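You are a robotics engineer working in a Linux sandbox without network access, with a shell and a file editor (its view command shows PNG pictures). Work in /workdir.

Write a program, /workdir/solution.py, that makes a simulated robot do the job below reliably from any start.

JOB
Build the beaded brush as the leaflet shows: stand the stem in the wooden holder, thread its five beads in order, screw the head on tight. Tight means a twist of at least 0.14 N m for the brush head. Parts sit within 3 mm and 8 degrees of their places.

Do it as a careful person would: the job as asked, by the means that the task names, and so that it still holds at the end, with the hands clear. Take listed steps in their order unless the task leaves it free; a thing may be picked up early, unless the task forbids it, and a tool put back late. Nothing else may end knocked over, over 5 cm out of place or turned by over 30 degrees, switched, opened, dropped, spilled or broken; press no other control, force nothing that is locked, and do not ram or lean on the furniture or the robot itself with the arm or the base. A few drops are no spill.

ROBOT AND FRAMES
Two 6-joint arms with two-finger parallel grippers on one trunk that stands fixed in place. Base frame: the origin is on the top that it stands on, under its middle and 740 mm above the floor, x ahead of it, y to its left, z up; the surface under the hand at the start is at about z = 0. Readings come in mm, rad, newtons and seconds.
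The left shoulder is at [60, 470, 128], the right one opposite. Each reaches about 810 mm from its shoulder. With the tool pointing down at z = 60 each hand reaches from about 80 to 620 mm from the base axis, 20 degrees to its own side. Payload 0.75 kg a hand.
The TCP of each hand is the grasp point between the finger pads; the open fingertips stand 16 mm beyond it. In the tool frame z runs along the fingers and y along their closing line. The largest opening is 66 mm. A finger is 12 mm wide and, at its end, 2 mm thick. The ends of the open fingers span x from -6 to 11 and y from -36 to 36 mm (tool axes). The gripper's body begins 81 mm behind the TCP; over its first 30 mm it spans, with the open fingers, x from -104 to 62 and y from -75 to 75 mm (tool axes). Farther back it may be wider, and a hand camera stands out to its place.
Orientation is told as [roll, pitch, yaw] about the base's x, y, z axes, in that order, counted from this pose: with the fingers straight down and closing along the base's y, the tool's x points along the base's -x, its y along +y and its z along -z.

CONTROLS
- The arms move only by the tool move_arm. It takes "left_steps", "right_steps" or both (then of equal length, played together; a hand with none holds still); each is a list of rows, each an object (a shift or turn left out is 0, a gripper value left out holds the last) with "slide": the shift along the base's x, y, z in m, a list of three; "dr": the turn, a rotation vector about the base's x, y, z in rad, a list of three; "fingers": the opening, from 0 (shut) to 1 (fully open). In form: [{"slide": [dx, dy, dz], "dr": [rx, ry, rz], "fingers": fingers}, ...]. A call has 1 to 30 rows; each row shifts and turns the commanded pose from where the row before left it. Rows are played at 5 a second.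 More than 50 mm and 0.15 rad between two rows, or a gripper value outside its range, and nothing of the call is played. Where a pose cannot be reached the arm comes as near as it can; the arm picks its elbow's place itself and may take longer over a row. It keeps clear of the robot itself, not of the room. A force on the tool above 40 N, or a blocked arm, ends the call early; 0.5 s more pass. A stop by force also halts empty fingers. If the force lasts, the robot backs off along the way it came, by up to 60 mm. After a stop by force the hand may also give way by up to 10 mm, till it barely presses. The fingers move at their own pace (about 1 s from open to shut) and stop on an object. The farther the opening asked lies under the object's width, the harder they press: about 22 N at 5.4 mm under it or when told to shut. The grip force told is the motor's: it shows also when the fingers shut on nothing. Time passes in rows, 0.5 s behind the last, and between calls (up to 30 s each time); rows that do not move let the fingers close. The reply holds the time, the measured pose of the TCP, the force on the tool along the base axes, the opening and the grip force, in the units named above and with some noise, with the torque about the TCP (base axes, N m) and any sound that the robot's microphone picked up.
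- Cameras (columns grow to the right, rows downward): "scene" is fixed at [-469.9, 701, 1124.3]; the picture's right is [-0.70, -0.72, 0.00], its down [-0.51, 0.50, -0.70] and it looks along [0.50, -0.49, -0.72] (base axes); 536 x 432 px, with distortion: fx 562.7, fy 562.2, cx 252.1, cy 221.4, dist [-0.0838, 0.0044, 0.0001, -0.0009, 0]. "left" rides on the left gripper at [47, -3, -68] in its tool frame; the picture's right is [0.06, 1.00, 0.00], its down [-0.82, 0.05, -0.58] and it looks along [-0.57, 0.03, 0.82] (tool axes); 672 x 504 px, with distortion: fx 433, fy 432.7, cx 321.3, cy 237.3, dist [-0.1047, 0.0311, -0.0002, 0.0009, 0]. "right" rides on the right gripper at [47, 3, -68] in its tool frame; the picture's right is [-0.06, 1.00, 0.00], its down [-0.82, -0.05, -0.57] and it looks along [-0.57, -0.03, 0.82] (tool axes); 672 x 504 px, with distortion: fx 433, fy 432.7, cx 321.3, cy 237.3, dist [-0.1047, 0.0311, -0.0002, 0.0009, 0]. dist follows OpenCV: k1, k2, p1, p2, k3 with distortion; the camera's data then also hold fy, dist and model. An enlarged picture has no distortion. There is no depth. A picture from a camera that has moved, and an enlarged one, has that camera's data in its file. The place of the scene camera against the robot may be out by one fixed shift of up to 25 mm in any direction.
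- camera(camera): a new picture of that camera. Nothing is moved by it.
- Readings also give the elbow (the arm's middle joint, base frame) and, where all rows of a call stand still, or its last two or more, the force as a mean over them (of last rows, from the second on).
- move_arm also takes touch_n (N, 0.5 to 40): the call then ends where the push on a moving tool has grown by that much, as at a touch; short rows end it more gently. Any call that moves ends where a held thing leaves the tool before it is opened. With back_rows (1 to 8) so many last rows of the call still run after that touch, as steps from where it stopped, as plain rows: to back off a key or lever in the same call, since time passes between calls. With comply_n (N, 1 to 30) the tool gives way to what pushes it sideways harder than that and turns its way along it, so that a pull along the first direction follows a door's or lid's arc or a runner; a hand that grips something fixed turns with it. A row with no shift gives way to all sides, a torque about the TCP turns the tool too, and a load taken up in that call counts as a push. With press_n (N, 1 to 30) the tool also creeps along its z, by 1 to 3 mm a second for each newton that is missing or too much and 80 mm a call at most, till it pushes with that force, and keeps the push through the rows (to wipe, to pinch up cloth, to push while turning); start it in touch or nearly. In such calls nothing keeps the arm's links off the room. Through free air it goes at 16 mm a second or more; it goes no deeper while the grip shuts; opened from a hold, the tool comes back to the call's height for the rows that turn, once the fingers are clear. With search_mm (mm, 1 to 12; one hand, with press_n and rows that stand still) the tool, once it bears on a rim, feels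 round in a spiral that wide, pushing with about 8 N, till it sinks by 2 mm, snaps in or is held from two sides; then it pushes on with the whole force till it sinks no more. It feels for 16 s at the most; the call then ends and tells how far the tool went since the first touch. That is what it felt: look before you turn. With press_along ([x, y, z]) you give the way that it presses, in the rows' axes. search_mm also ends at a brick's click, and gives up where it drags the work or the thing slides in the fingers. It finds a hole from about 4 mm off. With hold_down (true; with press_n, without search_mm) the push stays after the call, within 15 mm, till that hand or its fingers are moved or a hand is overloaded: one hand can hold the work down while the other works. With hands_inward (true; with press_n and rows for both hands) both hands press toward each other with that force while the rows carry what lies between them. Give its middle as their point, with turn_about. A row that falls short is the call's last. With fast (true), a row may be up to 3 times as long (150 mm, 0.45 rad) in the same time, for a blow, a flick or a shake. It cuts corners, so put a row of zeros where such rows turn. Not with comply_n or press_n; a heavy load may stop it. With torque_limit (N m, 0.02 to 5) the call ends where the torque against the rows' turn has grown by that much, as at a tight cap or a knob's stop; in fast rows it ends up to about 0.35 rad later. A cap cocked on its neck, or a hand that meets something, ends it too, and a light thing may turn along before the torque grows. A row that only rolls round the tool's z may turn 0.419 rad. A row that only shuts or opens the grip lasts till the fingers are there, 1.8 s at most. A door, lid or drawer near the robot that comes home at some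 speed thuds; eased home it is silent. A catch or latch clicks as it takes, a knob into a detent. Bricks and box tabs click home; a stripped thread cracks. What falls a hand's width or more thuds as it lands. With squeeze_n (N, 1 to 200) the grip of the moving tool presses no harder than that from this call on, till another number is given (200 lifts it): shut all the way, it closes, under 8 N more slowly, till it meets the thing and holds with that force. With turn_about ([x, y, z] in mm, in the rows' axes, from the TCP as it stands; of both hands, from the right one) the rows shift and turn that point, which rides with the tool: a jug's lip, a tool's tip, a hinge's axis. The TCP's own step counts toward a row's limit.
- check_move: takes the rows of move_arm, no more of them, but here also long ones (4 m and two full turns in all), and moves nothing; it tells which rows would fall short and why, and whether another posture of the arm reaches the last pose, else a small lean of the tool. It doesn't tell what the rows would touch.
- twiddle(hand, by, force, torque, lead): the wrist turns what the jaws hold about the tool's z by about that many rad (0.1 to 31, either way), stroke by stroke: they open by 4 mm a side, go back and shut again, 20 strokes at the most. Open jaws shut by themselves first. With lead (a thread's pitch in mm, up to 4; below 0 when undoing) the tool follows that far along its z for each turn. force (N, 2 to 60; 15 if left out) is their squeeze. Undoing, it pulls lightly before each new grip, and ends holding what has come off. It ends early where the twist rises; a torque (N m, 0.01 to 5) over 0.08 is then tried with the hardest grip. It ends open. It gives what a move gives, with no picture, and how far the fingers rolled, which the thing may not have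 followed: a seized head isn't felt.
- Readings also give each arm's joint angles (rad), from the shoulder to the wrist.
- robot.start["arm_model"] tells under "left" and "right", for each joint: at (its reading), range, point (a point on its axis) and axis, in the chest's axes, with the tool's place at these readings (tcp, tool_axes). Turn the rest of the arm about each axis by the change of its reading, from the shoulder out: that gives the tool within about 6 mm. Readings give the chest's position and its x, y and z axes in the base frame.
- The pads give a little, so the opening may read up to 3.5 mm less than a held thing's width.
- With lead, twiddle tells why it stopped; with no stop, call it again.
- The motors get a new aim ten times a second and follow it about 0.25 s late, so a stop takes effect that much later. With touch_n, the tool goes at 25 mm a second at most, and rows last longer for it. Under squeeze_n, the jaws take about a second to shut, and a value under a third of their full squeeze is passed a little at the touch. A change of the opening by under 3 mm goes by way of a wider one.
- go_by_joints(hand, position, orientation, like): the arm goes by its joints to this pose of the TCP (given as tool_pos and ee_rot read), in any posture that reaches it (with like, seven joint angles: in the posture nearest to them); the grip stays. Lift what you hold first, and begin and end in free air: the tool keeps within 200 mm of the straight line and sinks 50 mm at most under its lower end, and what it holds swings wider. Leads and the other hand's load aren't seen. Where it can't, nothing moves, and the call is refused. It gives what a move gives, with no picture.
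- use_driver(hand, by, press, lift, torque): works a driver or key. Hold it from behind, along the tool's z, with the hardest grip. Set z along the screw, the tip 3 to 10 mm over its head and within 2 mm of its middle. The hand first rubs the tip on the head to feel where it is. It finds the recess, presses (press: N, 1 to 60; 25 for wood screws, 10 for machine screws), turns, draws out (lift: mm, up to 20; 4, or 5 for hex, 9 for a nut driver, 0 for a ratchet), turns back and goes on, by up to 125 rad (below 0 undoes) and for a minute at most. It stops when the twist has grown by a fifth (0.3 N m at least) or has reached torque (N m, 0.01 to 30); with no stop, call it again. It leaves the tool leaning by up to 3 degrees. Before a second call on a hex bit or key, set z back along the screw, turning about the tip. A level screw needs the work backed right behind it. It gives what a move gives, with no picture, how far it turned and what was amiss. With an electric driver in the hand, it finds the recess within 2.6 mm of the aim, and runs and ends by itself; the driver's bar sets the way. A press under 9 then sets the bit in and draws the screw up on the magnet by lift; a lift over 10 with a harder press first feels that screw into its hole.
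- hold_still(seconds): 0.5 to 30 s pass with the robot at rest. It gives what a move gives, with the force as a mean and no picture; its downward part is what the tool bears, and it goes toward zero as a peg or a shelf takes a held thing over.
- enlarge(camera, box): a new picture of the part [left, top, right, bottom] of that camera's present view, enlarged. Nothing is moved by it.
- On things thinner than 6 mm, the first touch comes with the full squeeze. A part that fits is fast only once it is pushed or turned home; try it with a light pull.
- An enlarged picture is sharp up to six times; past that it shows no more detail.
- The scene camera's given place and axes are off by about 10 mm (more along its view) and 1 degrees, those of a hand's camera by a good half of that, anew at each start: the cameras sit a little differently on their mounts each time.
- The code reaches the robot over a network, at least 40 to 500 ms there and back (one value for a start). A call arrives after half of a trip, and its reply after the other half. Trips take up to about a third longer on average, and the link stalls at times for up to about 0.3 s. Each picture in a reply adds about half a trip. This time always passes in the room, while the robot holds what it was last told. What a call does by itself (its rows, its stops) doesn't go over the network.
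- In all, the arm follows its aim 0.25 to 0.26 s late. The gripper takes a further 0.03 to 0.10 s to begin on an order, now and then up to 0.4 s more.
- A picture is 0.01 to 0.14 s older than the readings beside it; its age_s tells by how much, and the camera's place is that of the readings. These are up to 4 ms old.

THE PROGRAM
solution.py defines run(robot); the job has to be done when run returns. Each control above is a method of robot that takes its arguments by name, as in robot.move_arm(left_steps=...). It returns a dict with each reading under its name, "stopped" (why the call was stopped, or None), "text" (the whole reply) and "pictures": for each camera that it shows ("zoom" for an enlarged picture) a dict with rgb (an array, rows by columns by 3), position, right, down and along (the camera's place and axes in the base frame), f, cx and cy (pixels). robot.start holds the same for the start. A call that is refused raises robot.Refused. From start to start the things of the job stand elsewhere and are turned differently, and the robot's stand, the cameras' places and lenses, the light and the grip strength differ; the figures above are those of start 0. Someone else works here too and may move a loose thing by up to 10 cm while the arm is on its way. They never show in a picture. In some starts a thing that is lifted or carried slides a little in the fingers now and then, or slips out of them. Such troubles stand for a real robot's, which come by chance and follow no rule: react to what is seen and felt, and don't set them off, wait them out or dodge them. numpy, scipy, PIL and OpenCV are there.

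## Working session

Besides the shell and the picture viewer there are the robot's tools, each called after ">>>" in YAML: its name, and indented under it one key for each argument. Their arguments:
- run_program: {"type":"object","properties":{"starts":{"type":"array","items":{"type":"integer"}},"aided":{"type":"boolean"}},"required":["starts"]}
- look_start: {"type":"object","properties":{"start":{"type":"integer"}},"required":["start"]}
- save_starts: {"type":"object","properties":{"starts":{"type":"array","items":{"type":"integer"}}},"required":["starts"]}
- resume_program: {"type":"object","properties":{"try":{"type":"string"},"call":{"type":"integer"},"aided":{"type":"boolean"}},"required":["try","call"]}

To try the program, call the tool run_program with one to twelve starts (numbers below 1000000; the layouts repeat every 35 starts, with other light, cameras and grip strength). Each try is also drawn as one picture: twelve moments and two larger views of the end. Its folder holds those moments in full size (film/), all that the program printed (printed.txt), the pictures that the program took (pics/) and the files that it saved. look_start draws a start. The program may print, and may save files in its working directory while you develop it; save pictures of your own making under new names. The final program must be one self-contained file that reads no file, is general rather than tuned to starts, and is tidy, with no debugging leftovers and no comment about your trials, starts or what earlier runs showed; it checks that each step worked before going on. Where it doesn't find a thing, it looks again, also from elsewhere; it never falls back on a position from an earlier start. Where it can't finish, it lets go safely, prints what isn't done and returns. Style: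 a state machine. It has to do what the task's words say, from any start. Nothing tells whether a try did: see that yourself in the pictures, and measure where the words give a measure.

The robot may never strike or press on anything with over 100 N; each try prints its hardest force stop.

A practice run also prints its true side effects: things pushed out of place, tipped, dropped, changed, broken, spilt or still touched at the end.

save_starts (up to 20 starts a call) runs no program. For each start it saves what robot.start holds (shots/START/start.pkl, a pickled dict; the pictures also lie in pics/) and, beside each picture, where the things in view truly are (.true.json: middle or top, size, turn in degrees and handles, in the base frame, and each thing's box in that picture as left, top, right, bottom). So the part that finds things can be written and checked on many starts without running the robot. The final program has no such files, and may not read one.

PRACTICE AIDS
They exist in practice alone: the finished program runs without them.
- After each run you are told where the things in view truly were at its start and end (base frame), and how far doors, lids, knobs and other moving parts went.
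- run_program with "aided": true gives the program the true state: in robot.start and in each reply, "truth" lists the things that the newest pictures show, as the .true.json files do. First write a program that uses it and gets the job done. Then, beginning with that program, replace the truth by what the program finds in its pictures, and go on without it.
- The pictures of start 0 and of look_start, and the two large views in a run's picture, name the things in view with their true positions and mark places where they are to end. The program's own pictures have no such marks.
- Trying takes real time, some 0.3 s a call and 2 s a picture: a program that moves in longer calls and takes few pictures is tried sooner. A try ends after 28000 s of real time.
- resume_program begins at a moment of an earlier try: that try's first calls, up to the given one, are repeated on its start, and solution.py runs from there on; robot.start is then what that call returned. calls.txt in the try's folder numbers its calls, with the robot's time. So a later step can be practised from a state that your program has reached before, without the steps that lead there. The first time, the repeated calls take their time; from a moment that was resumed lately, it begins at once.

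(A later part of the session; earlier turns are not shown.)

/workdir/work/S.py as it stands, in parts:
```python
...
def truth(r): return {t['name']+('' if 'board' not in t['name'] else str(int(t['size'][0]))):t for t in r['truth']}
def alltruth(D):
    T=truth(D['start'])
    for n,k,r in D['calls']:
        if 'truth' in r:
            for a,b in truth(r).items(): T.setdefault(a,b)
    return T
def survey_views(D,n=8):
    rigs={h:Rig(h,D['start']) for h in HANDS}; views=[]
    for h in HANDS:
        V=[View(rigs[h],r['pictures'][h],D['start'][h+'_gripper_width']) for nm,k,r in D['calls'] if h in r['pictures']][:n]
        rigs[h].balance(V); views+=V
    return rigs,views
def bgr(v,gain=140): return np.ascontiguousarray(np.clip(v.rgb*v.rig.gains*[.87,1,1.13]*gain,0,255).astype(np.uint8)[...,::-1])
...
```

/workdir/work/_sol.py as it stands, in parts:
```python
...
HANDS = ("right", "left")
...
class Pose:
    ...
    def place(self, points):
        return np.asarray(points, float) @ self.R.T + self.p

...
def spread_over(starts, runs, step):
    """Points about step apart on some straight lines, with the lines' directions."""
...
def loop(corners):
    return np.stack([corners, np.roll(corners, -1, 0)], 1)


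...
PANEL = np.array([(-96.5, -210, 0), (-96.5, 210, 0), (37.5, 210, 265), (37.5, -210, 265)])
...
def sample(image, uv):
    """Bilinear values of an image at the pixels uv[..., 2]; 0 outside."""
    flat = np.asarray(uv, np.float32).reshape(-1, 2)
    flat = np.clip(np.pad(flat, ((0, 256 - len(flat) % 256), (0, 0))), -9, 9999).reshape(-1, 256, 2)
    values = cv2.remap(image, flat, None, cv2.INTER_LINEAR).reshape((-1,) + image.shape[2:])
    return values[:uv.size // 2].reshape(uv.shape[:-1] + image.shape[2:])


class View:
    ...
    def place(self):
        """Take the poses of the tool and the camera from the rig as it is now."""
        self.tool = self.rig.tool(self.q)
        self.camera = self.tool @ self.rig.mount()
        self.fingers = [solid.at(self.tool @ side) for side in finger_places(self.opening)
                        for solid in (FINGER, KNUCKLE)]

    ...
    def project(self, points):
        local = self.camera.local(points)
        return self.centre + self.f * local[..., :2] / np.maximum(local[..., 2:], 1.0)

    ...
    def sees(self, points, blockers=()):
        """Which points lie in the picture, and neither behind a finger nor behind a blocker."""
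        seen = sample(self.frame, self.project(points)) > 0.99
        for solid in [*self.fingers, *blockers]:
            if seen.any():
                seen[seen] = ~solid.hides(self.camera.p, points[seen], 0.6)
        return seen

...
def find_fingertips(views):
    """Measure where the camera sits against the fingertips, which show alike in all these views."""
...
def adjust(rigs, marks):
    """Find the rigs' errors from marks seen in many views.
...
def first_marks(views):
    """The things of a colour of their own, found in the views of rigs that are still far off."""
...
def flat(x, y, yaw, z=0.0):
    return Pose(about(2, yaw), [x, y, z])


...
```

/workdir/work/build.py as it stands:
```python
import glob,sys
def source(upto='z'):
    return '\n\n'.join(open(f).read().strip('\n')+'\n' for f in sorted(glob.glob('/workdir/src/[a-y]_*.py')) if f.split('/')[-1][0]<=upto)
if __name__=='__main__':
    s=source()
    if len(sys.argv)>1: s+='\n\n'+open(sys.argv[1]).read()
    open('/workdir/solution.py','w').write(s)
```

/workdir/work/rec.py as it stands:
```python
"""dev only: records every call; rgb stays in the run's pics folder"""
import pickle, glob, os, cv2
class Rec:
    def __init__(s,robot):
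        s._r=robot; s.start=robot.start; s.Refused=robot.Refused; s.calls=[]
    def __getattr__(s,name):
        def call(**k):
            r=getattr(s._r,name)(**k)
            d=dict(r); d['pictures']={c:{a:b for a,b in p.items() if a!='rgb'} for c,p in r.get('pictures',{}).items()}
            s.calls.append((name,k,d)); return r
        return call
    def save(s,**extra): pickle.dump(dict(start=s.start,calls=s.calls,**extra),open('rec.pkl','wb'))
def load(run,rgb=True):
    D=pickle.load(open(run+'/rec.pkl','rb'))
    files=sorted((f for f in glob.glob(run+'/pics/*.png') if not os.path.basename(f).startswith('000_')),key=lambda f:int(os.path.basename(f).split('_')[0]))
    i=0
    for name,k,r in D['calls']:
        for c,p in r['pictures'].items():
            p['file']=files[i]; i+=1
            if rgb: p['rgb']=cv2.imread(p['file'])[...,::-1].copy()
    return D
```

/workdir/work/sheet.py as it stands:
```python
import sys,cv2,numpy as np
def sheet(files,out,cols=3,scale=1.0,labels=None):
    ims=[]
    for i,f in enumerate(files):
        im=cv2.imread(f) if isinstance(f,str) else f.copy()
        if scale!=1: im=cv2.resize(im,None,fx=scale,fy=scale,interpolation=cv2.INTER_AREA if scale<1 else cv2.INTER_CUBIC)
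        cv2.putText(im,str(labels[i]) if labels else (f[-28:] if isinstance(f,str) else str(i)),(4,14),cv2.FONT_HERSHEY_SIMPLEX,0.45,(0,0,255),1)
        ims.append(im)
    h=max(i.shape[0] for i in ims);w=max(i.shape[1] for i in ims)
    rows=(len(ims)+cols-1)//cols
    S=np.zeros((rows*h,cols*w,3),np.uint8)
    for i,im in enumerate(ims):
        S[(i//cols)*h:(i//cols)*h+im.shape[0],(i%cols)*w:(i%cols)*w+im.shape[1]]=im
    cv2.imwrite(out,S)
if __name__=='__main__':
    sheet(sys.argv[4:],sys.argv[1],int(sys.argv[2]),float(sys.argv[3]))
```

>>> run_program:
  starts: [1,2,3,5,6,7,8,9,10,13,14,15]
  aided: true

```text
start 1: the program ran to its end; ended at 49 s after 38 calls; force stops 0; side effects: none; picture: runs/017_start1/film.png
truly, at the start (base frame, mm): brush stem middle [160.0, -186.0, 68.0], turned -115.0 degrees; teal bead middle [112.0, 137.0, 9.0], turned -55.0 degrees; white bead middle [305.0, -39.0, 7.0], turned 90.0 degrees; pink bead middle [108.0, 214.0, 10.0], turned -54.0 degrees; gold bead middle [378.0, 0.0, 6.0], turned -108.0 degrees; purple bead middle [352.0, 82.0, 9.0], turned -20.0 degrees; brush head middle [138.0, -28.0, 35.0], turned 43.0 degrees; leaflet middle [519.0, -71.0, 133.0], turned -90.0 degrees; parts board middle [220.0, 210.0, 9.0], turned -90.0 degrees; parts board middle [147.0, -213.0, 12.0], turned -115.0 degrees; black bead middle [195.0, 235.0, 17.0], turned -90.0 degrees; orange bead middle [245.0, 260.0, 19.0], turned -90.0 degrees
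truly, at the end (base frame, mm): brush stem middle [160.0, -186.0, 68.0], turned -115.0 degrees; teal bead middle [112.0, 137.0, 9.0], turned -55.0 degrees; white bead middle [305.0, -39.0, 7.0], turned 90.0 degrees; pink bead middle [108.0, 214.0, 10.0], turned -54.0 degrees; gold bead middle [378.0, 0.0, 6.0], turned -108.0 degrees; purple bead middle [352.0, 82.0, 9.0], turned -20.0 degrees; brush head middle [138.0, -28.0, 35.0], turned 43.0 degrees; orange bead middle [245.0, 260.0, 19.0], turned -90.0 degrees; black bead middle [195.0, 235.0, 17.0], turned -90.0 degrees; parts board middle [220.0, 210.0, 9.0], turned -90.0 degrees; parts board middle [147.0, -213.0, 12.0], turned -115.0 degrees

start 2: the program ran to its end; ended at 47 s after 37 calls; force stops 0; side effects: none; picture: runs/017_start2/film.png
truly, at the start (base frame, mm): brush stem middle [110.0, -169.0, 68.0], turned -115.0 degrees; teal bead middle [275.0, -112.0, 9.0], turned -3.0 degrees; white bead middle [97.0, 177.0, 7.0], turned 74.0 degrees; pink bead middle [212.0, 306.0, 10.0], turned 79.0 degrees; gold bead middle [66.0, 232.0, 6.0], turned -107.0 degrees; purple bead middle [84.0, 60.0, 9.0], turned 23.0 degrees; brush head middle [306.0, -38.0, 35.0], turned -90.0 degrees; orange bead middle [245.0, 210.0, 19.0], turned -90.0 degrees; black bead middle [195.0, 185.0, 17.0], turned -90.0 degrees; parts board middle [220.0, 160.0, 9.0], turned -90.0 degrees; leaflet middle [478.0, -104.0, 133.0], turned -86.0 degrees; parts board middle [97.0, -196.0, 12.0], turned -115.0 degrees
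truly, at the end (base frame, mm): brush stem middle [110.0, -169.0, 68.0], turned -115.0 degrees; teal bead middle [275.0, -112.0, 9.0], turned -3.0 degrees; white bead middle [97.0, 177.0, 7.0], turned 74.0 degrees; pink bead middle [212.0, 306.0, 10.0], turned 79.0 degrees; gold bead middle [66.0, 232.0, 6.0], turned -107.0 degrees; purple bead middle [84.0, 60.0, 9.0], turned 23.0 degrees; brush head middle [306.0, -38.0, 35.0], turned -90.0 degrees; orange bead middle [245.0, 210.0, 19.0], turned -90.0 degrees; black bead middle [195.0, 185.0, 17.0], turned -90.0 degrees; parts board middle [97.0, -196.0, 12.0], turned -115.0 degrees; parts board middle [220.0, 160.0, 9.0], turned -90.0 degrees

start 3: the program ran to its end; ended at 50 s after 38 calls; force stops 0; side effects: none; picture: runs/017_start3/film.png
truly, at the start (base frame, mm): brush stem middle [263.0, -244.0, 68.0], turned -93.0 degrees; teal bead middle [129.0, -157.0, 9.0], turned -94.0 degrees; white bead middle [124.0, 32.0, 7.0], turned 104.0 degrees; pink bead middle [351.0, 144.0, 10.0], turned 106.0 degrees; gold bead middle [149.0, 144.0, 6.0], turned -180.0 degrees; purple bead middle [91.0, -135.0, 9.0], turned 1.0 degrees; brush head middle [339.0, -37.0, 35.0], turned -104.0 degrees; orange bead middle [295.0, 160.0, 19.0], turned -90.0 degrees; parts board middle [270.0, 110.0, 9.0], turned -90.0 degrees; black bead middle [245.0, 135.0, 17.0], turned -90.0 degrees; parts board middle [262.0, -274.0, 12.0], turned -93.0 degrees; leaflet middle [508.0, -92.0, 133.0], turned -85.0 degrees
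truly, at the end (base frame, mm): brush stem middle [263.0, -244.0, 68.0], turned -93.0 degrees; teal bead middle [129.0, -157.0, 9.0], turned -94.0 degrees; white bead middle [124.0, 32.0, 7.0], turned 104.0 degrees; pink bead middle [351.0, 144.0, 10.0], turned 106.0 degrees; gold bead middle [149.0, 144.0, 6.0], turned -180.0 degrees; purple bead middle [91.0, -135.0, 9.0], turned 1.0 degrees; brush head middle [339.0, -37.0, 35.0], turned -104.0 degrees; parts board middle [262.0, -274.0, 12.0], turned -93.0 degrees; orange bead middle [295.0, 160.0, 19.0], turned -90.0 degrees; black bead middle [245.0, 135.0, 17.0], turned -90.0 degrees

start 5: the program ran to its end; ended at 57 s after 37 calls; force stops 0; side effects: none; picture: runs/017_start5/film.png
truly, at the start (base frame, mm): brush stem middle [268.0, -230.0, 68.0], turned -89.0 degrees; teal bead middle [226.0, -134.0, 9.0], turned -90.0 degrees; white bead middle [337.0, 55.0, 7.0], turned 116.0 degrees; pink bead middle [337.0, 114.0, 10.0], turned 62.0 degrees; gold bead middle [317.0, 177.0, 6.0], turned 35.0 degrees; purple bead middle [341.0, -17.0, 9.0], turned 175.0 degrees; brush head middle [167.0, -332.0, 35.0], turned 81.0 degrees; leaflet middle [477.0, -79.0, 133.0], turned -91.0 degrees; parts board middle [268.0, -260.0, 12.0], turned -89.0 degrees; parts board middle [220.0, 160.0, 9.0], turned -90.0 degrees; black bead middle [195.0, 185.0, 17.0], turned -90.0 degrees; orange bead middle [245.0, 210.0, 19.0], turned -90.0 degrees
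truly, at the end (base frame, mm): brush stem middle [268.0, -230.0, 68.0], turned -89.0 degrees; teal bead middle [226.0, -134.0, 9.0], turned -90.0 degrees; white bead middle [337.0, 55.0, 7.0], turned 116.0 degrees; pink bead middle [337.0, 114.0, 10.0], turned 62.0 degrees; gold bead middle [317.0, 177.0, 6.0], turned 35.0 degrees; purple bead middle [341.0, -17.0, 9.0], turned 175.0 degrees; brush head middle [167.0, -332.0, 35.0], turned 81.0 degrees; parts board middle [268.0, -260.0, 12.0], turned -89.0 degrees; orange bead middle [245.0, 210.0, 19.0], turned -90.0 degrees; black bead middle [195.0, 185.0, 17.0], turned -90.0 degrees; parts board middle [220.0, 160.0, 9.0], turned -90.0 degrees

start 6: the program ran to its end; ended at 50 s after 38 calls; force stops 0; side effects: none; picture: runs/017_start6/film.png
truly, at the start (base frame, mm): brush stem middle [162.0, -207.0, 68.0], turned -101.0 degrees; teal bead middle [173.0, -51.0, 9.0], turned 31.0 degrees; white bead middle [286.0, -13.0, 17.0], turned -77.0 degrees; pink bead middle [71.0, 44.0, 10.0], turned -36.0 degrees; gold bead middle [357.0, -52.0, 6.0], turned -40.0 degrees; purple bead middle [63.0, 203.0, 9.0], turned 107.0 degrees; brush head middle [333.0, -364.0, 35.0], turned 23.0 degrees; parts board middle [156.0, -237.0, 12.0], turned -101.0 degrees; orange bead middle [285.0, 131.0, 19.0], turned -87.0 degrees; leaflet middle [491.0, -53.0, 133.0], turned -89.0 degrees; black bead middle [237.0, 104.0, 17.0], turned -87.0 degrees
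truly, at the end (base frame, mm): brush stem middle [162.0, -207.0, 68.0], turned -101.0 degrees; teal bead middle [173.0, -51.0, 9.0], turned 31.0 degrees; white bead middle [286.0, -13.0, 17.0], turned -77.0 degrees; pink bead middle [71.0, 44.0, 10.0], turned -36.0 degrees; gold bead middle [357.0, -52.0, 6.0], turned -40.0 degrees; purple bead middle [63.0, 203.0, 9.0], turned 107.0 degrees; brush head middle [333.0, -364.0, 35.0], turned 23.0 degrees; parts board middle [156.0, -237.0, 12.0], turned -101.0 degrees; orange bead middle [285.0, 131.0, 19.0], turned -87.0 degrees

start 7: the program ran to its end; ended at 53 s after 38 calls; force stops 0; side effects: none; picture: runs/017_start7/film.png
truly, at the start (base frame, mm): brush stem middle [63.0, -144.0, 68.0], turned -54.0 degrees; teal bead middle [209.0, 328.0, 9.0], turned -40.0 degrees; white bead middle [148.0, 5.0, 7.0], turned 25.0 degrees; pink bead middle [247.0, 28.0, 10.0], turned -45.0 degrees; gold bead middle [424.0, 133.0, 6.0], turned 173.0 degrees; purple bead middle [314.0, -81.0, 9.0], turned -173.0 degrees; brush head middle [333.0, 37.0, 35.0], turned -173.0 degrees; leaflet middle [512.0, -126.0, 133.0], turned -104.0 degrees; orange bead middle [245.0, 210.0, 19.0], turned -90.0 degrees; parts board middle [220.0, 160.0, 9.0], turned -90.0 degrees; black bead middle [195.0, 185.0, 17.0], turned -90.0 degrees; parts board middle [80.0, -168.0, 12.0], turned -54.0 degrees
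truly, at the end (base frame, mm): brush stem middle [63.0, -144.0, 68.0], turned -54.0 degrees; teal bead middle [209.0, 328.0, 9.0], turned -40.0 degrees; white bead middle [148.0, 5.0, 7.0], turned 25.0 degrees; pink bead middle [247.0, 28.0, 10.0], turned -45.0 degrees; gold bead middle [424.0, 133.0, 6.0], turned 173.0 degrees; purple bead middle [314.0, -81.0, 9.0], turned -173.0 degrees; brush head middle [333.0, 37.0, 35.0], turned -173.0 degrees; orange bead middle [245.0, 210.0, 19.0], turned -90.0 degrees; black bead middle [195.0, 185.0, 17.0], turned -90.0 degrees; parts board middle [220.0, 160.0, 9.0], turned -90.0 degrees; parts board middle [80.0, -168.0, 12.0], turned -54.0 degrees

start 8: the program ran to its end; ended at 43 s after 38 calls; force stops 0; side effects: none; picture: runs/017_start8/film.png
truly, at the start (base frame, mm): brush stem middle [197.0, -296.0, 68.0], turned -93.0 degrees; teal bead middle [116.0, -122.0, 9.0], turned 148.0 degrees; white bead middle [257.0, -197.0, 7.0], turned -75.0 degrees; pink bead middle [186.0, 279.0, 10.0], turned -29.0 degrees; gold bead middle [248.0, -33.0, 6.0], turned 140.0 degrees; purple bead middle [304.0, 17.0, 9.0], turned -126.0 degrees; brush head middle [159.0, -176.0, 35.0], turned 59.0 degrees; parts board middle [196.0, -326.0, 12.0], turned -93.0 degrees; leaflet middle [469.0, -69.0, 133.0], turned -99.0 degrees; orange bead middle [195.0, 160.0, 19.0], turned -90.0 degrees
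truly, at the end (base frame, mm): brush stem middle [197.0, -296.0, 68.0], turned -93.0 degrees; teal bead middle [116.0, -122.0, 9.0], turned 148.0 degrees; white bead middle [257.0, -197.0, 7.0], turned -75.0 degrees; pink bead middle [186.0, 279.0, 10.0], turned -29.0 degrees; gold bead middle [248.0, -33.0, 6.0], turned 140.0 degrees; purple bead middle [304.0, 17.0, 9.0], turned -126.0 degrees; brush head middle [159.0, -176.0, 35.0], turned 59.0 degrees; parts board middle [196.0, -326.0, 12.0], turned -93.0 degrees; orange bead middle [195.0, 160.0, 19.0], turned -90.0 degrees; black bead middle [145.0, 135.0, 17.0], turned -90.0 degrees

start 9: the program ran to its end; ended at 62 s after 37 calls; force stops 0; side effects: none; picture: runs/017_start9/film.png
truly, at the start (base frame, mm): brush stem middle [357.0, -278.0, 68.0], turned -76.0 degrees; teal bead middle [126.0, 187.0, 9.0], turned -63.0 degrees; white bead middle [389.0, -24.0, 7.0], turned 37.0 degrees; pink bead middle [380.0, -144.0, 10.0], turned -175.0 degrees; gold bead middle [147.0, -64.0, 6.0], turned 174.0 degrees; purple bead middle [237.0, -62.0, 9.0], turned 89.0 degrees; brush head middle [252.0, -124.0, 35.0], turned 74.0 degrees; parts board middle [320.0, 110.0, 9.0], turned -90.0 degrees; black bead middle [295.0, 135.0, 17.0], turned -90.0 degrees; orange bead middle [345.0, 160.0, 19.0], turned -90.0 degrees; leaflet middle [592.0, 2.0, 133.0], turned -84.0 degrees; parts board middle [364.0, -307.0, 12.0], turned -76.0 degrees
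truly, at the end (base frame, mm): brush stem middle [357.0, -278.0, 68.0], turned -76.0 degrees; teal bead middle [126.0, 187.0, 9.0], turned -63.0 degrees; white bead middle [389.0, -24.0, 7.0], turned 37.0 degrees; pink bead middle [380.0, -144.0, 10.0], turned -175.0 degrees; gold bead middle [147.0, -64.0, 6.0], turned 174.0 degrees; purple bead middle [237.0, -62.0, 9.0], turned 89.0 degrees; brush head middle [252.0, -124.0, 35.0], turned 74.0 degrees; parts board middle [364.0, -307.0, 12.0], turned -76.0 degrees; orange bead middle [345.0, 160.0, 19.0], turned -90.0 degrees; black bead middle [295.0, 135.0, 17.0], turned -90.0 degrees

start 10: the program ran to its end; ended at 47 s after 38 calls; force stops 0; side effects: none; picture: runs/017_start10/film.png
truly, at the start (base frame, mm): brush stem middle [204.0, -279.0, 68.0], turned -112.0 degrees; teal bead middle [149.0, 69.0, 9.0], turned -121.0 degrees; white bead middle [198.0, -84.0, 7.0], turned 143.0 degrees; pink bead middle [143.0, -33.0, 10.0], turned -178.0 degrees; gold bead middle [206.0, -136.0, 6.0], turned 159.0 degrees; purple bead middle [330.0, -192.0, 9.0], turned 96.0 degrees; brush head middle [380.0, -229.0, 35.0], turned 136.0 degrees; parts board middle [193.0, -306.0, 12.0], turned -112.0 degrees; orange bead middle [295.0, 160.0, 19.0], turned -90.0 degrees; leaflet middle [576.0, -109.0, 133.0], turned -79.0 degrees; black bead middle [245.0, 135.0, 17.0], turned -90.0 degrees
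truly, at the end (base frame, mm): brush stem middle [204.0, -279.0, 68.0], turned -112.0 degrees; teal bead middle [149.0, 69.0, 9.0], turned -121.0 degrees; white bead middle [198.0, -84.0, 7.0], turned 143.0 degrees; pink bead middle [143.0, -33.0, 10.0], turned -178.0 degrees; gold bead middle [206.0, -136.0, 6.0], turned 159.0 degrees; purple bead middle [330.0, -192.0, 9.0], turned 96.0 degrees; brush head middle [380.0, -229.0, 35.0], turned 136.0 degrees; parts board middle [193.0, -306.0, 12.0], turned -112.0 degrees; orange bead middle [295.0, 160.0, 19.0], turned -90.0 degrees; black bead middle [245.0, 135.0, 17.0], turned -90.0 degrees

start 13: the program ran to its end; ended at 54 s after 38 calls; force stops 0; side effects: none; picture: runs/017_start13/film.png
truly, at the start (base frame, mm): brush stem middle [225.0, -255.0, 68.0], turned -56.0 degrees; teal bead middle [242.0, -162.0, 9.0], turned 175.0 degrees; white bead middle [68.0, 159.0, 7.0], turned -134.0 degrees; pink bead middle [74.0, -93.0, 10.0], turned -94.0 degrees; gold bead middle [301.0, 151.0, 6.0], turned 80.0 degrees; purple bead middle [323.0, 64.0, 9.0], turned 156.0 degrees; brush head middle [130.0, -261.0, 35.0], turned 111.0 degrees; leaflet middle [498.0, -166.0, 133.0], turned -99.0 degrees; parts board middle [220.0, 160.0, 9.0], turned -90.0 degrees; orange bead middle [245.0, 210.0, 19.0], turned -90.0 degrees; parts board middle [242.0, -279.0, 12.0], turned -56.0 degrees; black bead middle [195.0, 185.0, 17.0], turned -90.0 degrees
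truly, at the end (base frame, mm): brush stem middle [225.0, -255.0, 68.0], turned -56.0 degrees; teal bead middle [242.0, -162.0, 9.0], turned 175.0 degrees; white bead middle [68.0, 159.0, 7.0], turned -134.0 degrees; pink bead middle [74.0, -93.0, 10.0], turned -94.0 degrees; gold bead middle [301.0, 151.0, 6.0], turned 80.0 degrees; purple bead middle [323.0, 64.0, 9.0], turned 156.0 degrees; brush head middle [130.0, -261.0, 35.0], turned 111.0 degrees; parts board middle [242.0, -279.0, 12.0], turned -56.0 degrees; orange bead middle [245.0, 210.0, 19.0], turned -90.0 degrees; black bead middle [195.0, 185.0, 17.0], turned -90.0 degrees; parts board middle [220.0, 160.0, 9.0], turned -90.0 degrees

start 14: the program ran to its end; ended at 52 s after 38 calls; force stops 0; side effects: none; picture: runs/017_start14/film.png
truly, at the start (base frame, mm): brush stem middle [57.0, -252.0, 68.0], turned -88.0 degrees; teal bead middle [165.0, 256.0, 9.0], turned 148.0 degrees; white bead middle [290.0, -30.0, 7.0], turned 86.0 degrees; pink bead middle [64.0, 91.0, 10.0], turned 54.0 degrees; gold bead middle [261.0, -154.0, 6.0], turned -59.0 degrees; purple bead middle [203.0, 50.0, 19.0], turned 48.0 degrees; brush head middle [152.0, -52.0, 35.0], turned -51.0 degrees; leaflet middle [426.0, -67.0, 133.0], turned -90.0 degrees; orange bead middle [195.0, 160.0, 19.0], turned -90.0 degrees; parts board middle [58.0, -282.0, 12.0], turned -88.0 degrees
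truly, at the end (base frame, mm): brush stem middle [57.0, -252.0, 68.0], turned -88.0 degrees; teal bead middle [165.0, 256.0, 9.0], turned 148.0 degrees; white bead middle [290.0, -30.0, 7.0], turned 86.0 degrees; pink bead middle [64.0, 91.0, 10.0], turned 54.0 degrees; gold bead middle [261.0, -154.0, 6.0], turned -59.0 degrees; purple bead middle [203.0, 50.0, 19.0], turned 48.0 degrees; brush head middle [152.0, -52.0, 35.0], turned -51.0 degrees; parts board middle [58.0, -282.0, 12.0], turned -88.0 degrees; orange bead middle [195.0, 160.0, 19.0], turned -90.0 degrees; black bead middle [145.0, 135.0, 17.0], turned -90.0 degrees

start 15: the program ran to its end; ended at 45 s after 38 calls; force stops 0; side effects: none; picture: runs/017_start15/film.png
truly, at the start (base frame, mm): brush stem middle [123.0, -197.0, 68.0], turned -93.0 degrees; teal bead middle [108.0, 89.0, 9.0], turned 38.0 degrees; white bead middle [314.0, 1.0, 7.0], turned 8.0 degrees; pink bead middle [100.0, -8.0, 10.0], turned 68.0 degrees; gold bead middle [122.0, 42.0, 6.0], turned 2.0 degrees; purple bead middle [320.0, 143.0, 9.0], turned -147.0 degrees; brush head middle [175.0, -224.0, 35.0], turned -161.0 degrees; leaflet middle [465.0, -113.0, 133.0], turned -87.0 degrees; orange bead middle [245.0, 210.0, 19.0], turned -90.0 degrees; parts board middle [122.0, -227.0, 12.0], turned -93.0 degrees; black bead middle [195.0, 185.0, 17.0], turned -90.0 degrees; parts board middle [220.0, 160.0, 9.0], turned -90.0 degrees
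truly, at the end (base frame, mm): brush stem middle [123.0, -197.0, 68.0], turned -93.0 degrees; teal bead middle [108.0, 89.0, 9.0], turned 38.0 degrees; white bead middle [314.0, 1.0, 7.0], turned 8.0 degrees; pink bead middle [100.0, -8.0, 10.0], turned 68.0 degrees; gold bead middle [122.0, 42.0, 6.0], turned 2.0 degrees; purple bead middle [320.0, 143.0, 9.0], turned -147.0 degrees; brush head middle [175.0, -224.0, 35.0], turned -161.0 degrees; orange bead middle [245.0, 210.0, 19.0], turned -90.0 degrees; parts board middle [122.0, -227.0, 12.0], turned -93.0 degrees; black bead middle [195.0, 185.0, 17.0], turned -90.0 degrees; parts board middle [220.0, 160.0, 9.0], turned -90.0 degrees
```

>>> run_program:
  starts: [16,18,20,21,22,24,26,28,30,31,34]
  aided: true

```text
start 16: the program ran to its end; ended at 53 s after 38 calls; force stops 0; side effects: none; picture: runs/018_start16/film.png
truly, at the start (base frame, mm): brush stem middle [37.0, -262.0, 68.0], turned -68.0 degrees; teal bead middle [260.0, -36.0, 9.0], turned 50.0 degrees; pink bead middle [156.0, 302.0, 10.0], turned 61.0 degrees; gold bead middle [247.0, -275.0, 6.0], turned 132.0 degrees; purple bead middle [52.0, 136.0, 9.0], turned 45.0 degrees; brush head middle [154.0, -186.0, 35.0], turned 36.0 degrees; leaflet middle [430.0, -76.0, 133.0], turned -84.0 degrees; parts board middle [49.0, -290.0, 12.0], turned -68.0 degrees
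truly, at the end (base frame, mm): brush stem middle [37.0, -262.0, 68.0], turned -68.0 degrees; teal bead middle [260.0, -36.0, 9.0], turned 50.0 degrees; gold bead middle [247.0, -275.0, 6.0], turned 132.0 degrees; purple bead middle [52.0, 136.0, 9.0], turned 45.0 degrees; brush head middle [154.0, -186.0, 35.0], turned 36.0 degrees; parts board middle [49.0, -290.0, 12.0], turned -68.0 degrees; orange bead middle [195.0, 160.0, 19.0], turned -90.0 degrees; black bead middle [145.0, 135.0, 17.0], turned -90.0 degrees

start 18: the program ran to its end; ended at 61 s after 38 calls; force stops 0; side effects: none; picture: runs/018_start18/film.png
truly, at the start (base frame, mm): brush stem middle [191.0, -227.0, 68.0], turned -107.0 degrees; teal bead middle [265.0, 24.0, 9.0], turned 88.0 degrees; white bead middle [150.0, 6.0, 7.0], turned 34.0 degrees; pink bead middle [57.0, 228.0, 10.0], turned 91.0 degrees; gold bead middle [180.0, 368.0, 6.0], turned 29.0 degrees; purple bead middle [277.0, -126.0, 9.0], turned -58.0 degrees; brush head middle [284.0, -319.0, 35.0], turned -136.0 degrees; leaflet middle [511.0, -49.0, 133.0], turned -95.0 degrees; parts board middle [220.0, 160.0, 9.0], turned -90.0 degrees; orange bead middle [245.0, 210.0, 19.0], turned -90.0 degrees; black bead middle [195.0, 185.0, 17.0], turned -90.0 degrees; parts board middle [182.0, -256.0, 12.0], turned -107.0 degrees
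truly, at the end (base frame, mm): brush stem middle [191.0, -227.0, 68.0], turned -107.0 degrees; teal bead middle [265.0, 24.0, 9.0], turned 88.0 degrees; white bead middle [150.0, 6.0, 7.0], turned 34.0 degrees; pink bead middle [57.0, 228.0, 10.0], turned 91.0 degrees; gold bead middle [180.0, 368.0, 6.0], turned 29.0 degrees; purple bead middle [277.0, -126.0, 9.0], turned -58.0 degrees; brush head middle [284.0, -319.0, 35.0], turned -136.0 degrees; parts board middle [182.0, -256.0, 12.0], turned -107.0 degrees; orange bead middle [245.0, 210.0, 19.0], turned -90.0 degrees; black bead middle [195.0, 185.0, 17.0], turned -90.0 degrees; parts board middle [220.0, 160.0, 9.0], turned -90.0 degrees

start 20: the program ran to its end; ended at 52 s after 37 calls; force stops 0; side effects: none; picture: runs/018_start20/film.png
truly, at the start (base frame, mm): brush stem middle [329.0, -268.0, 68.0], turned -63.0 degrees; teal bead middle [364.0, -59.0, 9.0], turned -102.0 degrees; white bead middle [189.0, -45.0, 7.0], turned -104.0 degrees; pink bead middle [304.0, -168.0, 10.0], turned -77.0 degrees; gold bead middle [203.0, -97.0, 6.0], turned -58.0 degrees; purple bead middle [275.0, 101.0, 19.0], turned 119.0 degrees; brush head middle [205.0, -253.0, 35.0], turned 125.0 degrees; parts board middle [259.0, 146.0, 9.0], turned -114.0 degrees; orange bead middle [302.0, 181.0, 19.0], turned -114.0 degrees; black bead middle [246.0, 179.0, 17.0], turned -114.0 degrees; parts board middle [343.0, -295.0, 12.0], turned -63.0 degrees; leaflet middle [564.0, -196.0, 133.0], turned -78.0 degrees
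truly, at the end (base frame, mm): brush stem middle [329.0, -268.0, 68.0], turned -63.0 degrees; teal bead middle [364.0, -59.0, 9.0], turned -102.0 degrees; white bead middle [189.0, -45.0, 7.0], turned -104.0 degrees; pink bead middle [304.0, -168.0, 10.0], turned -77.0 degrees; gold bead middle [203.0, -97.0, 6.0], turned -58.0 degrees; purple bead middle [275.0, 101.0, 19.0], turned 119.0 degrees; brush head middle [205.0, -253.0, 35.0], turned 125.0 degrees; parts board middle [343.0, -295.0, 12.0], turned -63.0 degrees; black bead middle [246.0, 179.0, 17.0], turned -114.0 degrees; orange bead middle [302.0, 181.0, 19.0], turned -114.0 degrees; parts board middle [259.0, 146.0, 9.0], turned -114.0 degrees

start 21: the program ran to its end; ended at 57 s after 37 calls; force stops 0; side effects: none; picture: runs/018_start21/film.png
truly, at the start (base frame, mm): brush stem middle [104.0, -213.0, 68.0], turned -69.0 degrees; teal bead middle [65.0, -94.0, 9.0], turned 129.0 degrees; white bead middle [291.0, 2.0, 7.0], turned -21.0 degrees; pink bead middle [138.0, 40.0, 10.0], turned 148.0 degrees; gold bead middle [202.0, -189.0, 6.0], turned 5.0 degrees; purple bead middle [129.0, -74.0, 9.0], turned -129.0 degrees; brush head middle [195.0, -123.0, 35.0], turned -160.0 degrees; leaflet middle [443.0, -59.0, 133.0], turned -85.0 degrees; parts board middle [220.0, 160.0, 9.0], turned -90.0 degrees; black bead middle [195.0, 185.0, 17.0], turned -90.0 degrees; orange bead middle [245.0, 210.0, 19.0], turned -90.0 degrees; parts board middle [115.0, -241.0, 12.0], turned -69.0 degrees
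truly, at the end (base frame, mm): brush stem middle [104.0, -213.0, 68.0], turned -69.0 degrees; teal bead middle [65.0, -94.0, 9.0], turned 129.0 degrees; white bead middle [291.0, 2.0, 7.0], turned -21.0 degrees; pink bead middle [138.0, 40.0, 10.0], turned 148.0 degrees; gold bead middle [202.0, -189.0, 6.0], turned 5.0 degrees; purple bead middle [129.0, -74.0, 9.0], turned -129.0 degrees; brush head middle [195.0, -123.0, 35.0], turned -160.0 degrees; orange bead middle [245.0, 210.0, 19.0], turned -90.0 degrees; parts board middle [115.0, -241.0, 12.0], turned -69.0 degrees; black bead middle [195.0, 185.0, 17.0], turned -90.0 degrees; parts board middle [220.0, 160.0, 9.0], turned -90.0 degrees

start 22: the program ran to its end; ended at 51 s after 38 calls; force stops 0; side effects: none; picture: runs/018_start22/film.png
truly, at the start (base frame, mm): brush stem middle [262.0, -188.0, 68.0], turned -87.0 degrees; teal bead middle [140.0, -47.0, 9.0], turned 15.0 degrees; white bead middle [18.0, 312.0, 7.0], turned -7.0 degrees; pink bead middle [311.0, -22.0, 10.0], turned 47.0 degrees; purple bead middle [268.0, 36.0, 19.0], turned 21.0 degrees; brush head middle [121.0, -104.0, 35.0], turned 178.0 degrees; leaflet middle [474.0, -67.0, 133.0], turned -95.0 degrees; orange bead middle [258.0, 182.0, 19.0], turned -93.0 degrees; parts board middle [230.0, 133.0, 9.0], turned -93.0 degrees; black bead middle [207.0, 159.0, 17.0], turned -93.0 degrees; parts board middle [264.0, -218.0, 12.0], turned -87.0 degrees
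truly, at the end (base frame, mm): brush stem middle [262.0, -188.0, 68.0], turned -87.0 degrees; teal bead middle [140.0, -47.0, 9.0], turned 15.0 degrees; white bead middle [18.0, 312.0, 7.0], turned -7.0 degrees; pink bead middle [311.0, -22.0, 10.0], turned 47.0 degrees; gold bead middle [54.0, 60.0, 6.0], turned 124.0 degrees; purple bead middle [268.0, 36.0, 19.0], turned 21.0 degrees; brush head middle [121.0, -104.0, 35.0], turned 178.0 degrees; parts board middle [264.0, -218.0, 12.0], turned -87.0 degrees; orange bead middle [258.0, 182.0, 19.0], turned -93.0 degrees; black bead middle [207.0, 159.0, 17.0], turned -93.0 degrees; parts board middle [230.0, 133.0, 9.0], turned -93.0 degrees

start 24: the program ran to its end; ended at 49 s after 38 calls; force stops 0; side effects: none; picture: runs/018_start24/film.png
truly, at the start (base frame, mm): brush stem middle [280.0, -166.0, 68.0], turned -92.0 degrees; teal bead middle [128.0, -41.0, 9.0], turned 9.0 degrees; white bead middle [300.0, -76.0, 7.0], turned 77.0 degrees; pink bead middle [60.0, 70.0, 10.0], turned -128.0 degrees; gold bead middle [107.0, 173.0, 6.0], turned -86.0 degrees; purple bead middle [74.0, 297.0, 9.0], turned -99.0 degrees; brush head middle [192.0, 57.0, 35.0], turned -77.0 degrees; leaflet middle [466.0, -107.0, 133.0], turned -100.0 degrees; parts board middle [220.0, 210.0, 9.0], turned -90.0 degrees; black bead middle [195.0, 235.0, 17.0], turned -90.0 degrees; parts board middle [278.0, -196.0, 12.0], turned -92.0 degrees
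truly, at the end (base frame, mm): brush stem middle [280.0, -166.0, 68.0], turned -92.0 degrees; teal bead middle [128.0, -41.0, 9.0], turned 9.0 degrees; white bead middle [300.0, -76.0, 7.0], turned 77.0 degrees; pink bead middle [60.0, 70.0, 10.0], turned -128.0 degrees; gold bead middle [107.0, 173.0, 6.0], turned -86.0 degrees; purple bead middle [74.0, 297.0, 9.0], turned -99.0 degrees; brush head middle [192.0, 57.0, 35.0], turned -77.0 degrees; black bead middle [195.0, 235.0, 17.0], turned -90.0 degrees; parts board middle [220.0, 210.0, 9.0], turned -90.0 degrees; parts board middle [278.0, -196.0, 12.0], turned -92.0 degrees

start 26: the program ran to its end; ended at 58 s after 38 calls; force stops 0; side effects: none; picture: runs/018_start26/film.png
truly, at the start (base frame, mm): brush stem middle [315.0, -253.0, 68.0], turned -90.0 degrees; teal bead middle [125.0, -114.0, 9.0], turned -108.0 degrees; white bead middle [99.0, -48.0, 7.0], turned -111.0 degrees; pink bead middle [171.0, 224.0, 10.0], turned -6.0 degrees; gold bead middle [166.0, 16.0, 6.0], turned -17.0 degrees; purple bead middle [370.0, -30.0, 9.0], turned 86.0 degrees; brush head middle [204.0, -180.0, 35.0], turned -25.0 degrees; parts board middle [315.0, -283.0, 12.0], turned -90.0 degrees; orange bead middle [320.0, 150.0, 19.0], turned -80.0 degrees
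truly, at the end (base frame, mm): brush stem middle [315.0, -253.0, 68.0], turned -90.0 degrees; teal bead middle [125.0, -114.0, 9.0], turned -108.0 degrees; white bead middle [99.0, -48.0, 7.0], turned -111.0 degrees; pink bead middle [171.0, 224.0, 10.0], turned -6.0 degrees; gold bead middle [166.0, 16.0, 6.0], turned -17.0 degrees; purple bead middle [370.0, -30.0, 9.0], turned 86.0 degrees; brush head middle [204.0, -180.0, 35.0], turned -25.0 degrees; parts board middle [315.0, -283.0, 12.0], turned -90.0 degrees; orange bead middle [320.0, 150.0, 19.0], turned -80.0 degrees; black bead middle [275.0, 117.0, 17.0], turned -80.0 degrees

start 28: the program ran to its end; ended at 45 s after 38 calls; force stops 0; side effects: none; picture: runs/018_start28/film.png
truly, at the start (base frame, mm): brush stem middle [143.0, -226.0, 68.0], turned -95.0 degrees; teal bead middle [353.0, 114.0, 9.0], turned 147.0 degrees; white bead middle [116.0, 88.0, 7.0], turned 172.0 degrees; pink bead middle [89.0, -54.0, 10.0], turned 170.0 degrees; gold bead middle [317.0, -4.0, 6.0], turned -173.0 degrees; purple bead middle [133.0, -63.0, 9.0], turned -105.0 degrees; brush head middle [215.0, -217.0, 15.0], turned -81.0 degrees; orange bead middle [245.0, 210.0, 19.0], turned -90.0 degrees; parts board middle [141.0, -256.0, 12.0], turned -95.0 degrees; black bead middle [195.0, 185.0, 17.0], turned -90.0 degrees; leaflet middle [505.0, -99.0, 133.0], turned -90.0 degrees; parts board middle [220.0, 160.0, 9.0], turned -90.0 degrees
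truly, at the end (base frame, mm): brush stem middle [143.0, -226.0, 68.0], turned -95.0 degrees; teal bead middle [353.0, 114.0, 9.0], turned 147.0 degrees; white bead middle [116.0, 88.0, 7.0], turned 172.0 degrees; pink bead middle [89.0, -54.0, 10.0], turned 170.0 degrees; gold bead middle [317.0, -4.0, 6.0], turned -173.0 degrees; purple bead middle [133.0, -63.0, 9.0], turned -105.0 degrees; brush head middle [215.0, -217.0, 15.0], turned -81.0 degrees; parts board middle [141.0, -256.0, 12.0], turned -95.0 degrees; orange bead middle [245.0, 210.0, 19.0], turned -90.0 degrees; black bead middle [195.0, 185.0, 17.0], turned -90.0 degrees; parts board middle [220.0, 160.0, 9.0], turned -90.0 degrees

start 30: the program ran to its end; ended at 46 s after 38 calls; force stops 0; side effects: none; picture: runs/018_start30/film.png
truly, at the start (base frame, mm): brush stem middle [258.0, -256.0, 68.0], turned -94.0 degrees; teal bead middle [340.0, -38.0, 9.0], turned -13.0 degrees; white bead middle [133.0, -212.0, 7.0], turned 115.0 degrees; pink bead middle [108.0, 156.0, 10.0], turned -66.0 degrees; gold bead middle [261.0, -125.0, 6.0], turned -79.0 degrees; purple bead middle [63.0, -54.0, 9.0], turned -65.0 degrees; brush head middle [322.0, 10.0, 15.0], turned -62.0 degrees; parts board middle [255.0, -286.0, 12.0], turned -94.0 degrees; orange bead middle [245.0, 210.0, 19.0], turned -90.0 degrees; black bead middle [195.0, 185.0, 17.0], turned -90.0 degrees; parts board middle [220.0, 160.0, 9.0], turned -90.0 degrees
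truly, at the end (base frame, mm): brush stem middle [258.0, -256.0, 68.0], turned -94.0 degrees; teal bead middle [340.0, -38.0, 9.0], turned -13.0 degrees; white bead middle [133.0, -212.0, 7.0], turned 115.0 degrees; gold bead middle [261.0, -125.0, 6.0], turned -79.0 degrees; purple bead middle [63.0, -54.0, 9.0], turned -65.0 degrees; brush head middle [322.0, 10.0, 15.0], turned -62.0 degrees; parts board middle [255.0, -286.0, 12.0], turned -94.0 degrees; parts board middle [220.0, 160.0, 9.0], turned -90.0 degrees

start 31: the program ran to its end; ended at 49 s after 38 calls; force stops 0; side effects: none; picture: runs/018_start31/film.png
truly, at the start (base frame, mm): brush stem middle [205.0, -298.0, 68.0], turned -74.0 degrees; teal bead middle [115.0, -63.0, 9.0], turned -129.0 degrees; white bead middle [79.0, 43.0, 7.0], turned -150.0 degrees; pink bead middle [223.0, -173.0, 10.0], turned -26.0 degrees; gold bead middle [131.0, -125.0, 6.0], turned 20.0 degrees; purple bead middle [369.0, -138.0, 9.0], turned -57.0 degrees; brush head middle [166.0, -38.0, 35.0], turned 79.0 degrees; parts board middle [214.0, -327.0, 12.0], turned -74.0 degrees; orange bead middle [295.0, 160.0, 19.0], turned -90.0 degrees; black bead middle [245.0, 135.0, 17.0], turned -90.0 degrees
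truly, at the end (base frame, mm): brush stem middle [205.0, -298.0, 68.0], turned -74.0 degrees; teal bead middle [115.0, -63.0, 9.0], turned -129.0 degrees; white bead middle [79.0, 43.0, 7.0], turned -150.0 degrees; pink bead middle [223.0, -173.0, 10.0], turned -26.0 degrees; gold bead middle [131.0, -125.0, 6.0], turned 20.0 degrees; purple bead middle [369.0, -138.0, 9.0], turned -57.0 degrees; brush head middle [166.0, -38.0, 35.0], turned 79.0 degrees; parts board middle [214.0, -327.0, 12.0], turned -74.0 degrees; orange bead middle [295.0, 160.0, 19.0], turned -90.0 degrees; black bead middle [245.0, 135.0, 17.0], turned -90.0 degrees

start 34: the program ran to its end; ended at 50 s after 37 calls; force stops 0; side effects: none; picture: runs/018_start34/film.png
truly, at the start (base frame, mm): brush stem middle [78.0, -215.0, 68.0], turned -72.0 degrees; teal bead middle [264.0, -64.0, 9.0], turned -85.0 degrees; white bead middle [295.0, -18.0, 7.0], turned -61.0 degrees; pink bead middle [84.0, -120.0, 10.0], turned -100.0 degrees; gold bead middle [76.0, 204.0, 6.0], turned 115.0 degrees; purple bead middle [301.0, 163.0, 9.0], turned 140.0 degrees; brush head middle [265.0, -216.0, 35.0], turned 160.0 degrees; parts board middle [170.0, 110.0, 9.0], turned -90.0 degrees; orange bead middle [195.0, 160.0, 19.0], turned -90.0 degrees; black bead middle [145.0, 135.0, 17.0], turned -90.0 degrees; leaflet middle [451.0, -198.0, 133.0], turned -88.0 degrees; parts board middle [87.0, -244.0, 12.0], turned -72.0 degrees
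truly, at the end (base frame, mm): brush stem middle [78.0, -215.0, 68.0], turned -72.0 degrees; teal bead middle [264.0, -64.0, 9.0], turned -85.0 degrees; white bead middle [295.0, -18.0, 7.0], turned -61.0 degrees; pink bead middle [84.0, -120.0, 10.0], turned -100.0 degrees; gold bead middle [76.0, 204.0, 6.0], turned 115.0 degrees; purple bead middle [301.0, 163.0, 9.0], turned 140.0 degrees; brush head middle [265.0, -216.0, 35.0], turned 160.0 degrees; parts board middle [87.0, -244.0, 12.0], turned -72.0 degrees; leaflet middle [451.0, -198.0, 133.0], turned -88.0 degrees; orange bead middle [195.0, 160.0, 19.0], turned -90.0 degrees; black bead middle [145.0, 135.0, 17.0], turned -90.0 degrees
```

```bash
cd /workdir; ls runs | tail -30 | tr '\n' ' '; df -h /workdir | tail -1
```

```text
012_start15 013_start15 013_start23 013_start4 014_start15 015_start15 016_start15 017_start1 017_start10 017_start13 017_start14 017_start15 017_start2 017_start3 017_start5 017_start6 017_start7 017_start8 017_start9 018_start16 018_start18 018_start20 018_start21 018_start22 018_start24 018_start26 018_start28 018_start30 018_start31 018_start34 /dev/vda        252G  2.4G   79G   3% /
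```

```bash
cd /workdir/work; cat >> S.py <<'EOF'
SURVEYS={int(r.split('start')[1]):r for r in glob.glob('/workdir/runs/01[178]_*')}
TN={'head':'brush head','stem':'brush stem'}
def fulltruth(n,D):
    T=alltruth(D)
    for f in glob.glob('/workdir/shots/%d/pics/*.true.json'%n):
        import json
        j=json.load(open(f)); j=j if isinstance(j,list) else j.get('things',[])
        for a,b in truth({'truth':j}).items(): T.setdefault(a,b)
    return T
def calibrated(n):
    D=load(SURVEYS[n]); rigs,views=survey_views(D); T=alltruth(D); f='/workdir/work/cache/cal%d.pkl'%n
    if not os.path.exists(f):
        for h in HANDS: find_fingertips([v for v in views if v.rig is rigs[h]])
        for v in views: v.place()
        P=adjust(list(rigs.values()),first_marks(views))
        off=np.median([P[k]-T[k+' bead']['centre'] for k in P if k+' bead' in T],0)*[1,1,0]
        pickle.dump(({h:(r.errors,r.fingertips) for h,r in rigs.items()},off,P),open(f,'wb'))
    c,off,P=pickle.load(open(f,'rb'))
    for h in HANDS: rigs[h].errors,rigs[h].fingertips=c[h]
    for v in views: v.place()
    return rigs,views,T,off,P
EOF
mkdir -p cache; cat > t13.py <<'EOF'
from S import *
ims=[]
for n in range(35):
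    rigs,views,T,off,P=calibrated(n)
    t=T['leaflet']; L=flat(*(np.array(t['centre'])+off)[:2],np.radians(t['yaw']+90))
    print(n,off[:2],len(P),t['size'],P.get('holder',np.zeros(3))[:2]-off[:2],'| ',end='')
    c=L.place(PANEL); g=spread_over(*(lambda e:(e[:,0],e[:,1]-e[:,0]))(loop(c)),20)[0]
    v=max(views,key=lambda v:v.sees(g).sum())
    u,w=np.meshgrid(np.linspace(-.1,1.1,250),np.linspace(-.1,1.1,170)); Q=c[2]+u[...,None]*(c[3]-c[2])+w[...,None]*(c[1]-c[2])
    im=sample(bgr(v),v.project(Q)); cv2.rectangle(im,(21,14),(228,155),(0,0,255),1); ims.append(im)
sheet(ims,'s0.png',7)
EOF
time python3 t13.py
```

```text
0 [ 0.07 -0.37] 5 [420.0, 193.0, 265.0] [179.57 -49.83] | 1 [-0.05 -0.16] 5 [420.0, 193.0, 265.0] [230.42  -1.64] | 2 [ 4.75 -1.1 ] 5 [420.0, 193.0, 265.0] [228.12 -49.29] | 3 [-3.9   4.86] 5 [420.0, 193.0, 265.0] [282.08 -98.13] | 4 [ 1.56 -0.43] 5 [420.0, 193.0, 265.0] [ 180.95 -100.38] | 5 [ 5.3  -1.65] 5 [420.0, 193.0, 265.0] [228.82 -49.57] | 6 [-5.26  0.5 ] 5 [420.0, 193.0, 265.0] [281.21 -98.75] | 7 [-1.    2.07] 5 [420.0, 193.0, 265.0] [231.59 -50.07] | 8 [-1.35 -0.6 ] 5 [420.0, 193.0, 265.0] [183.07 -98.75] | 9 [4.45 1.48] 5 [420.0, 193.0, 265.0] [ 331.3  -100.12] | 10 [-1.7 -0.1] 5 [420.0, 193.0, 265.0] [ 279.24 -101.04] | 11 [-1.83  0.08] 5 [420.0, 193.0, 265.0] [281.12  99.39] | 12 [-2.28 -1.41] 5 [420.0, 193.0, 265.0] [ 180.96 -102.43] | 13 [ 0.01 -0.07] 5 [420.0, 193.0, 265.0] [230.15 -50.17] | 14 [-1.46 -1.32] 5 [420.0, 193.0, 265.0] [180.87 -98.05] | 15 [-6.25  1.34] 5 [420.0, 193.0, 265.0] [231.86 -50.49] | 16 [1.16 0.86] 5 [420.0, 193.0, 265.0] [181.68 -99.57] | 17 [-2.28 -1.46] 5 [420.0, 193.0, 265.0] [ 280.13 -100.67] | 18 [ 0.11 -2.68] 5 [420.0, 193.0, 265.0] [227.99 -49.01] | 19 [4.26 0.94] 5 [420.0, 193.0, 265.0] [ 181.94 -100.96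] | 20 [-3.93 -3.55] 5 [420.0, 193.0, 265.0] [280.1  -99.16] | 21 [-2.5   1.44] 5 [420.0, 193.0, 265.0] [230.81 -49.3 ] | 22 [3.14 3.26] 5 [420.0, 193.0, 265.0] [230.28 -50.08] | 23 [-5.37  0.51] 5 [420.0, 193.0, 265.0] [ 281.26 -100.57] | 24 [-0.45  1.36] 5 [420.0, 193.0, 265.0] [232.37   0.87] | 25 [-4.28 -4.95] 5 [420.0, 193.0, 265.0] [ 281.04 -100.37] | 26 [-2.75 -0.95] 5 [420.0, 193.0, 265.0] [279.53 -99.83] | 27 [-3.87  0.56] 5 [420.0, 193.0, 265.0] [ 180.01 -100.75] | 28 [-6.62 -1.18] 5 [420.0, 193.0, 265.0] [229.87 -50.07] | 29 [0.28 1.99] 5 [420.0, 193.0, 265.0] [180.35  -2.32] | 30 [-1.13  1.73] 5 [420.0, 193.0, 265.0] [230.47 -50.06] | 31 [ 0.85 -0.39] 5 [420.0, 193.0, 265.0] [ 280.17 -100.22] | 32 [ 3.56 -0.12] 5 [420.0, 193.0, 265.0] [ 330.47 -100.22] | 33 [1.47 0.76] 5 [420.0, 193.0, 265.0] [ 179.85 -100.58] | 34 [-4.96 -1.31] 5 [420.0, 193.0, 265.0] [180.11 -99.46] | 
real	0m39.826s
user	0m41.912s
sys	0m1.621s
```

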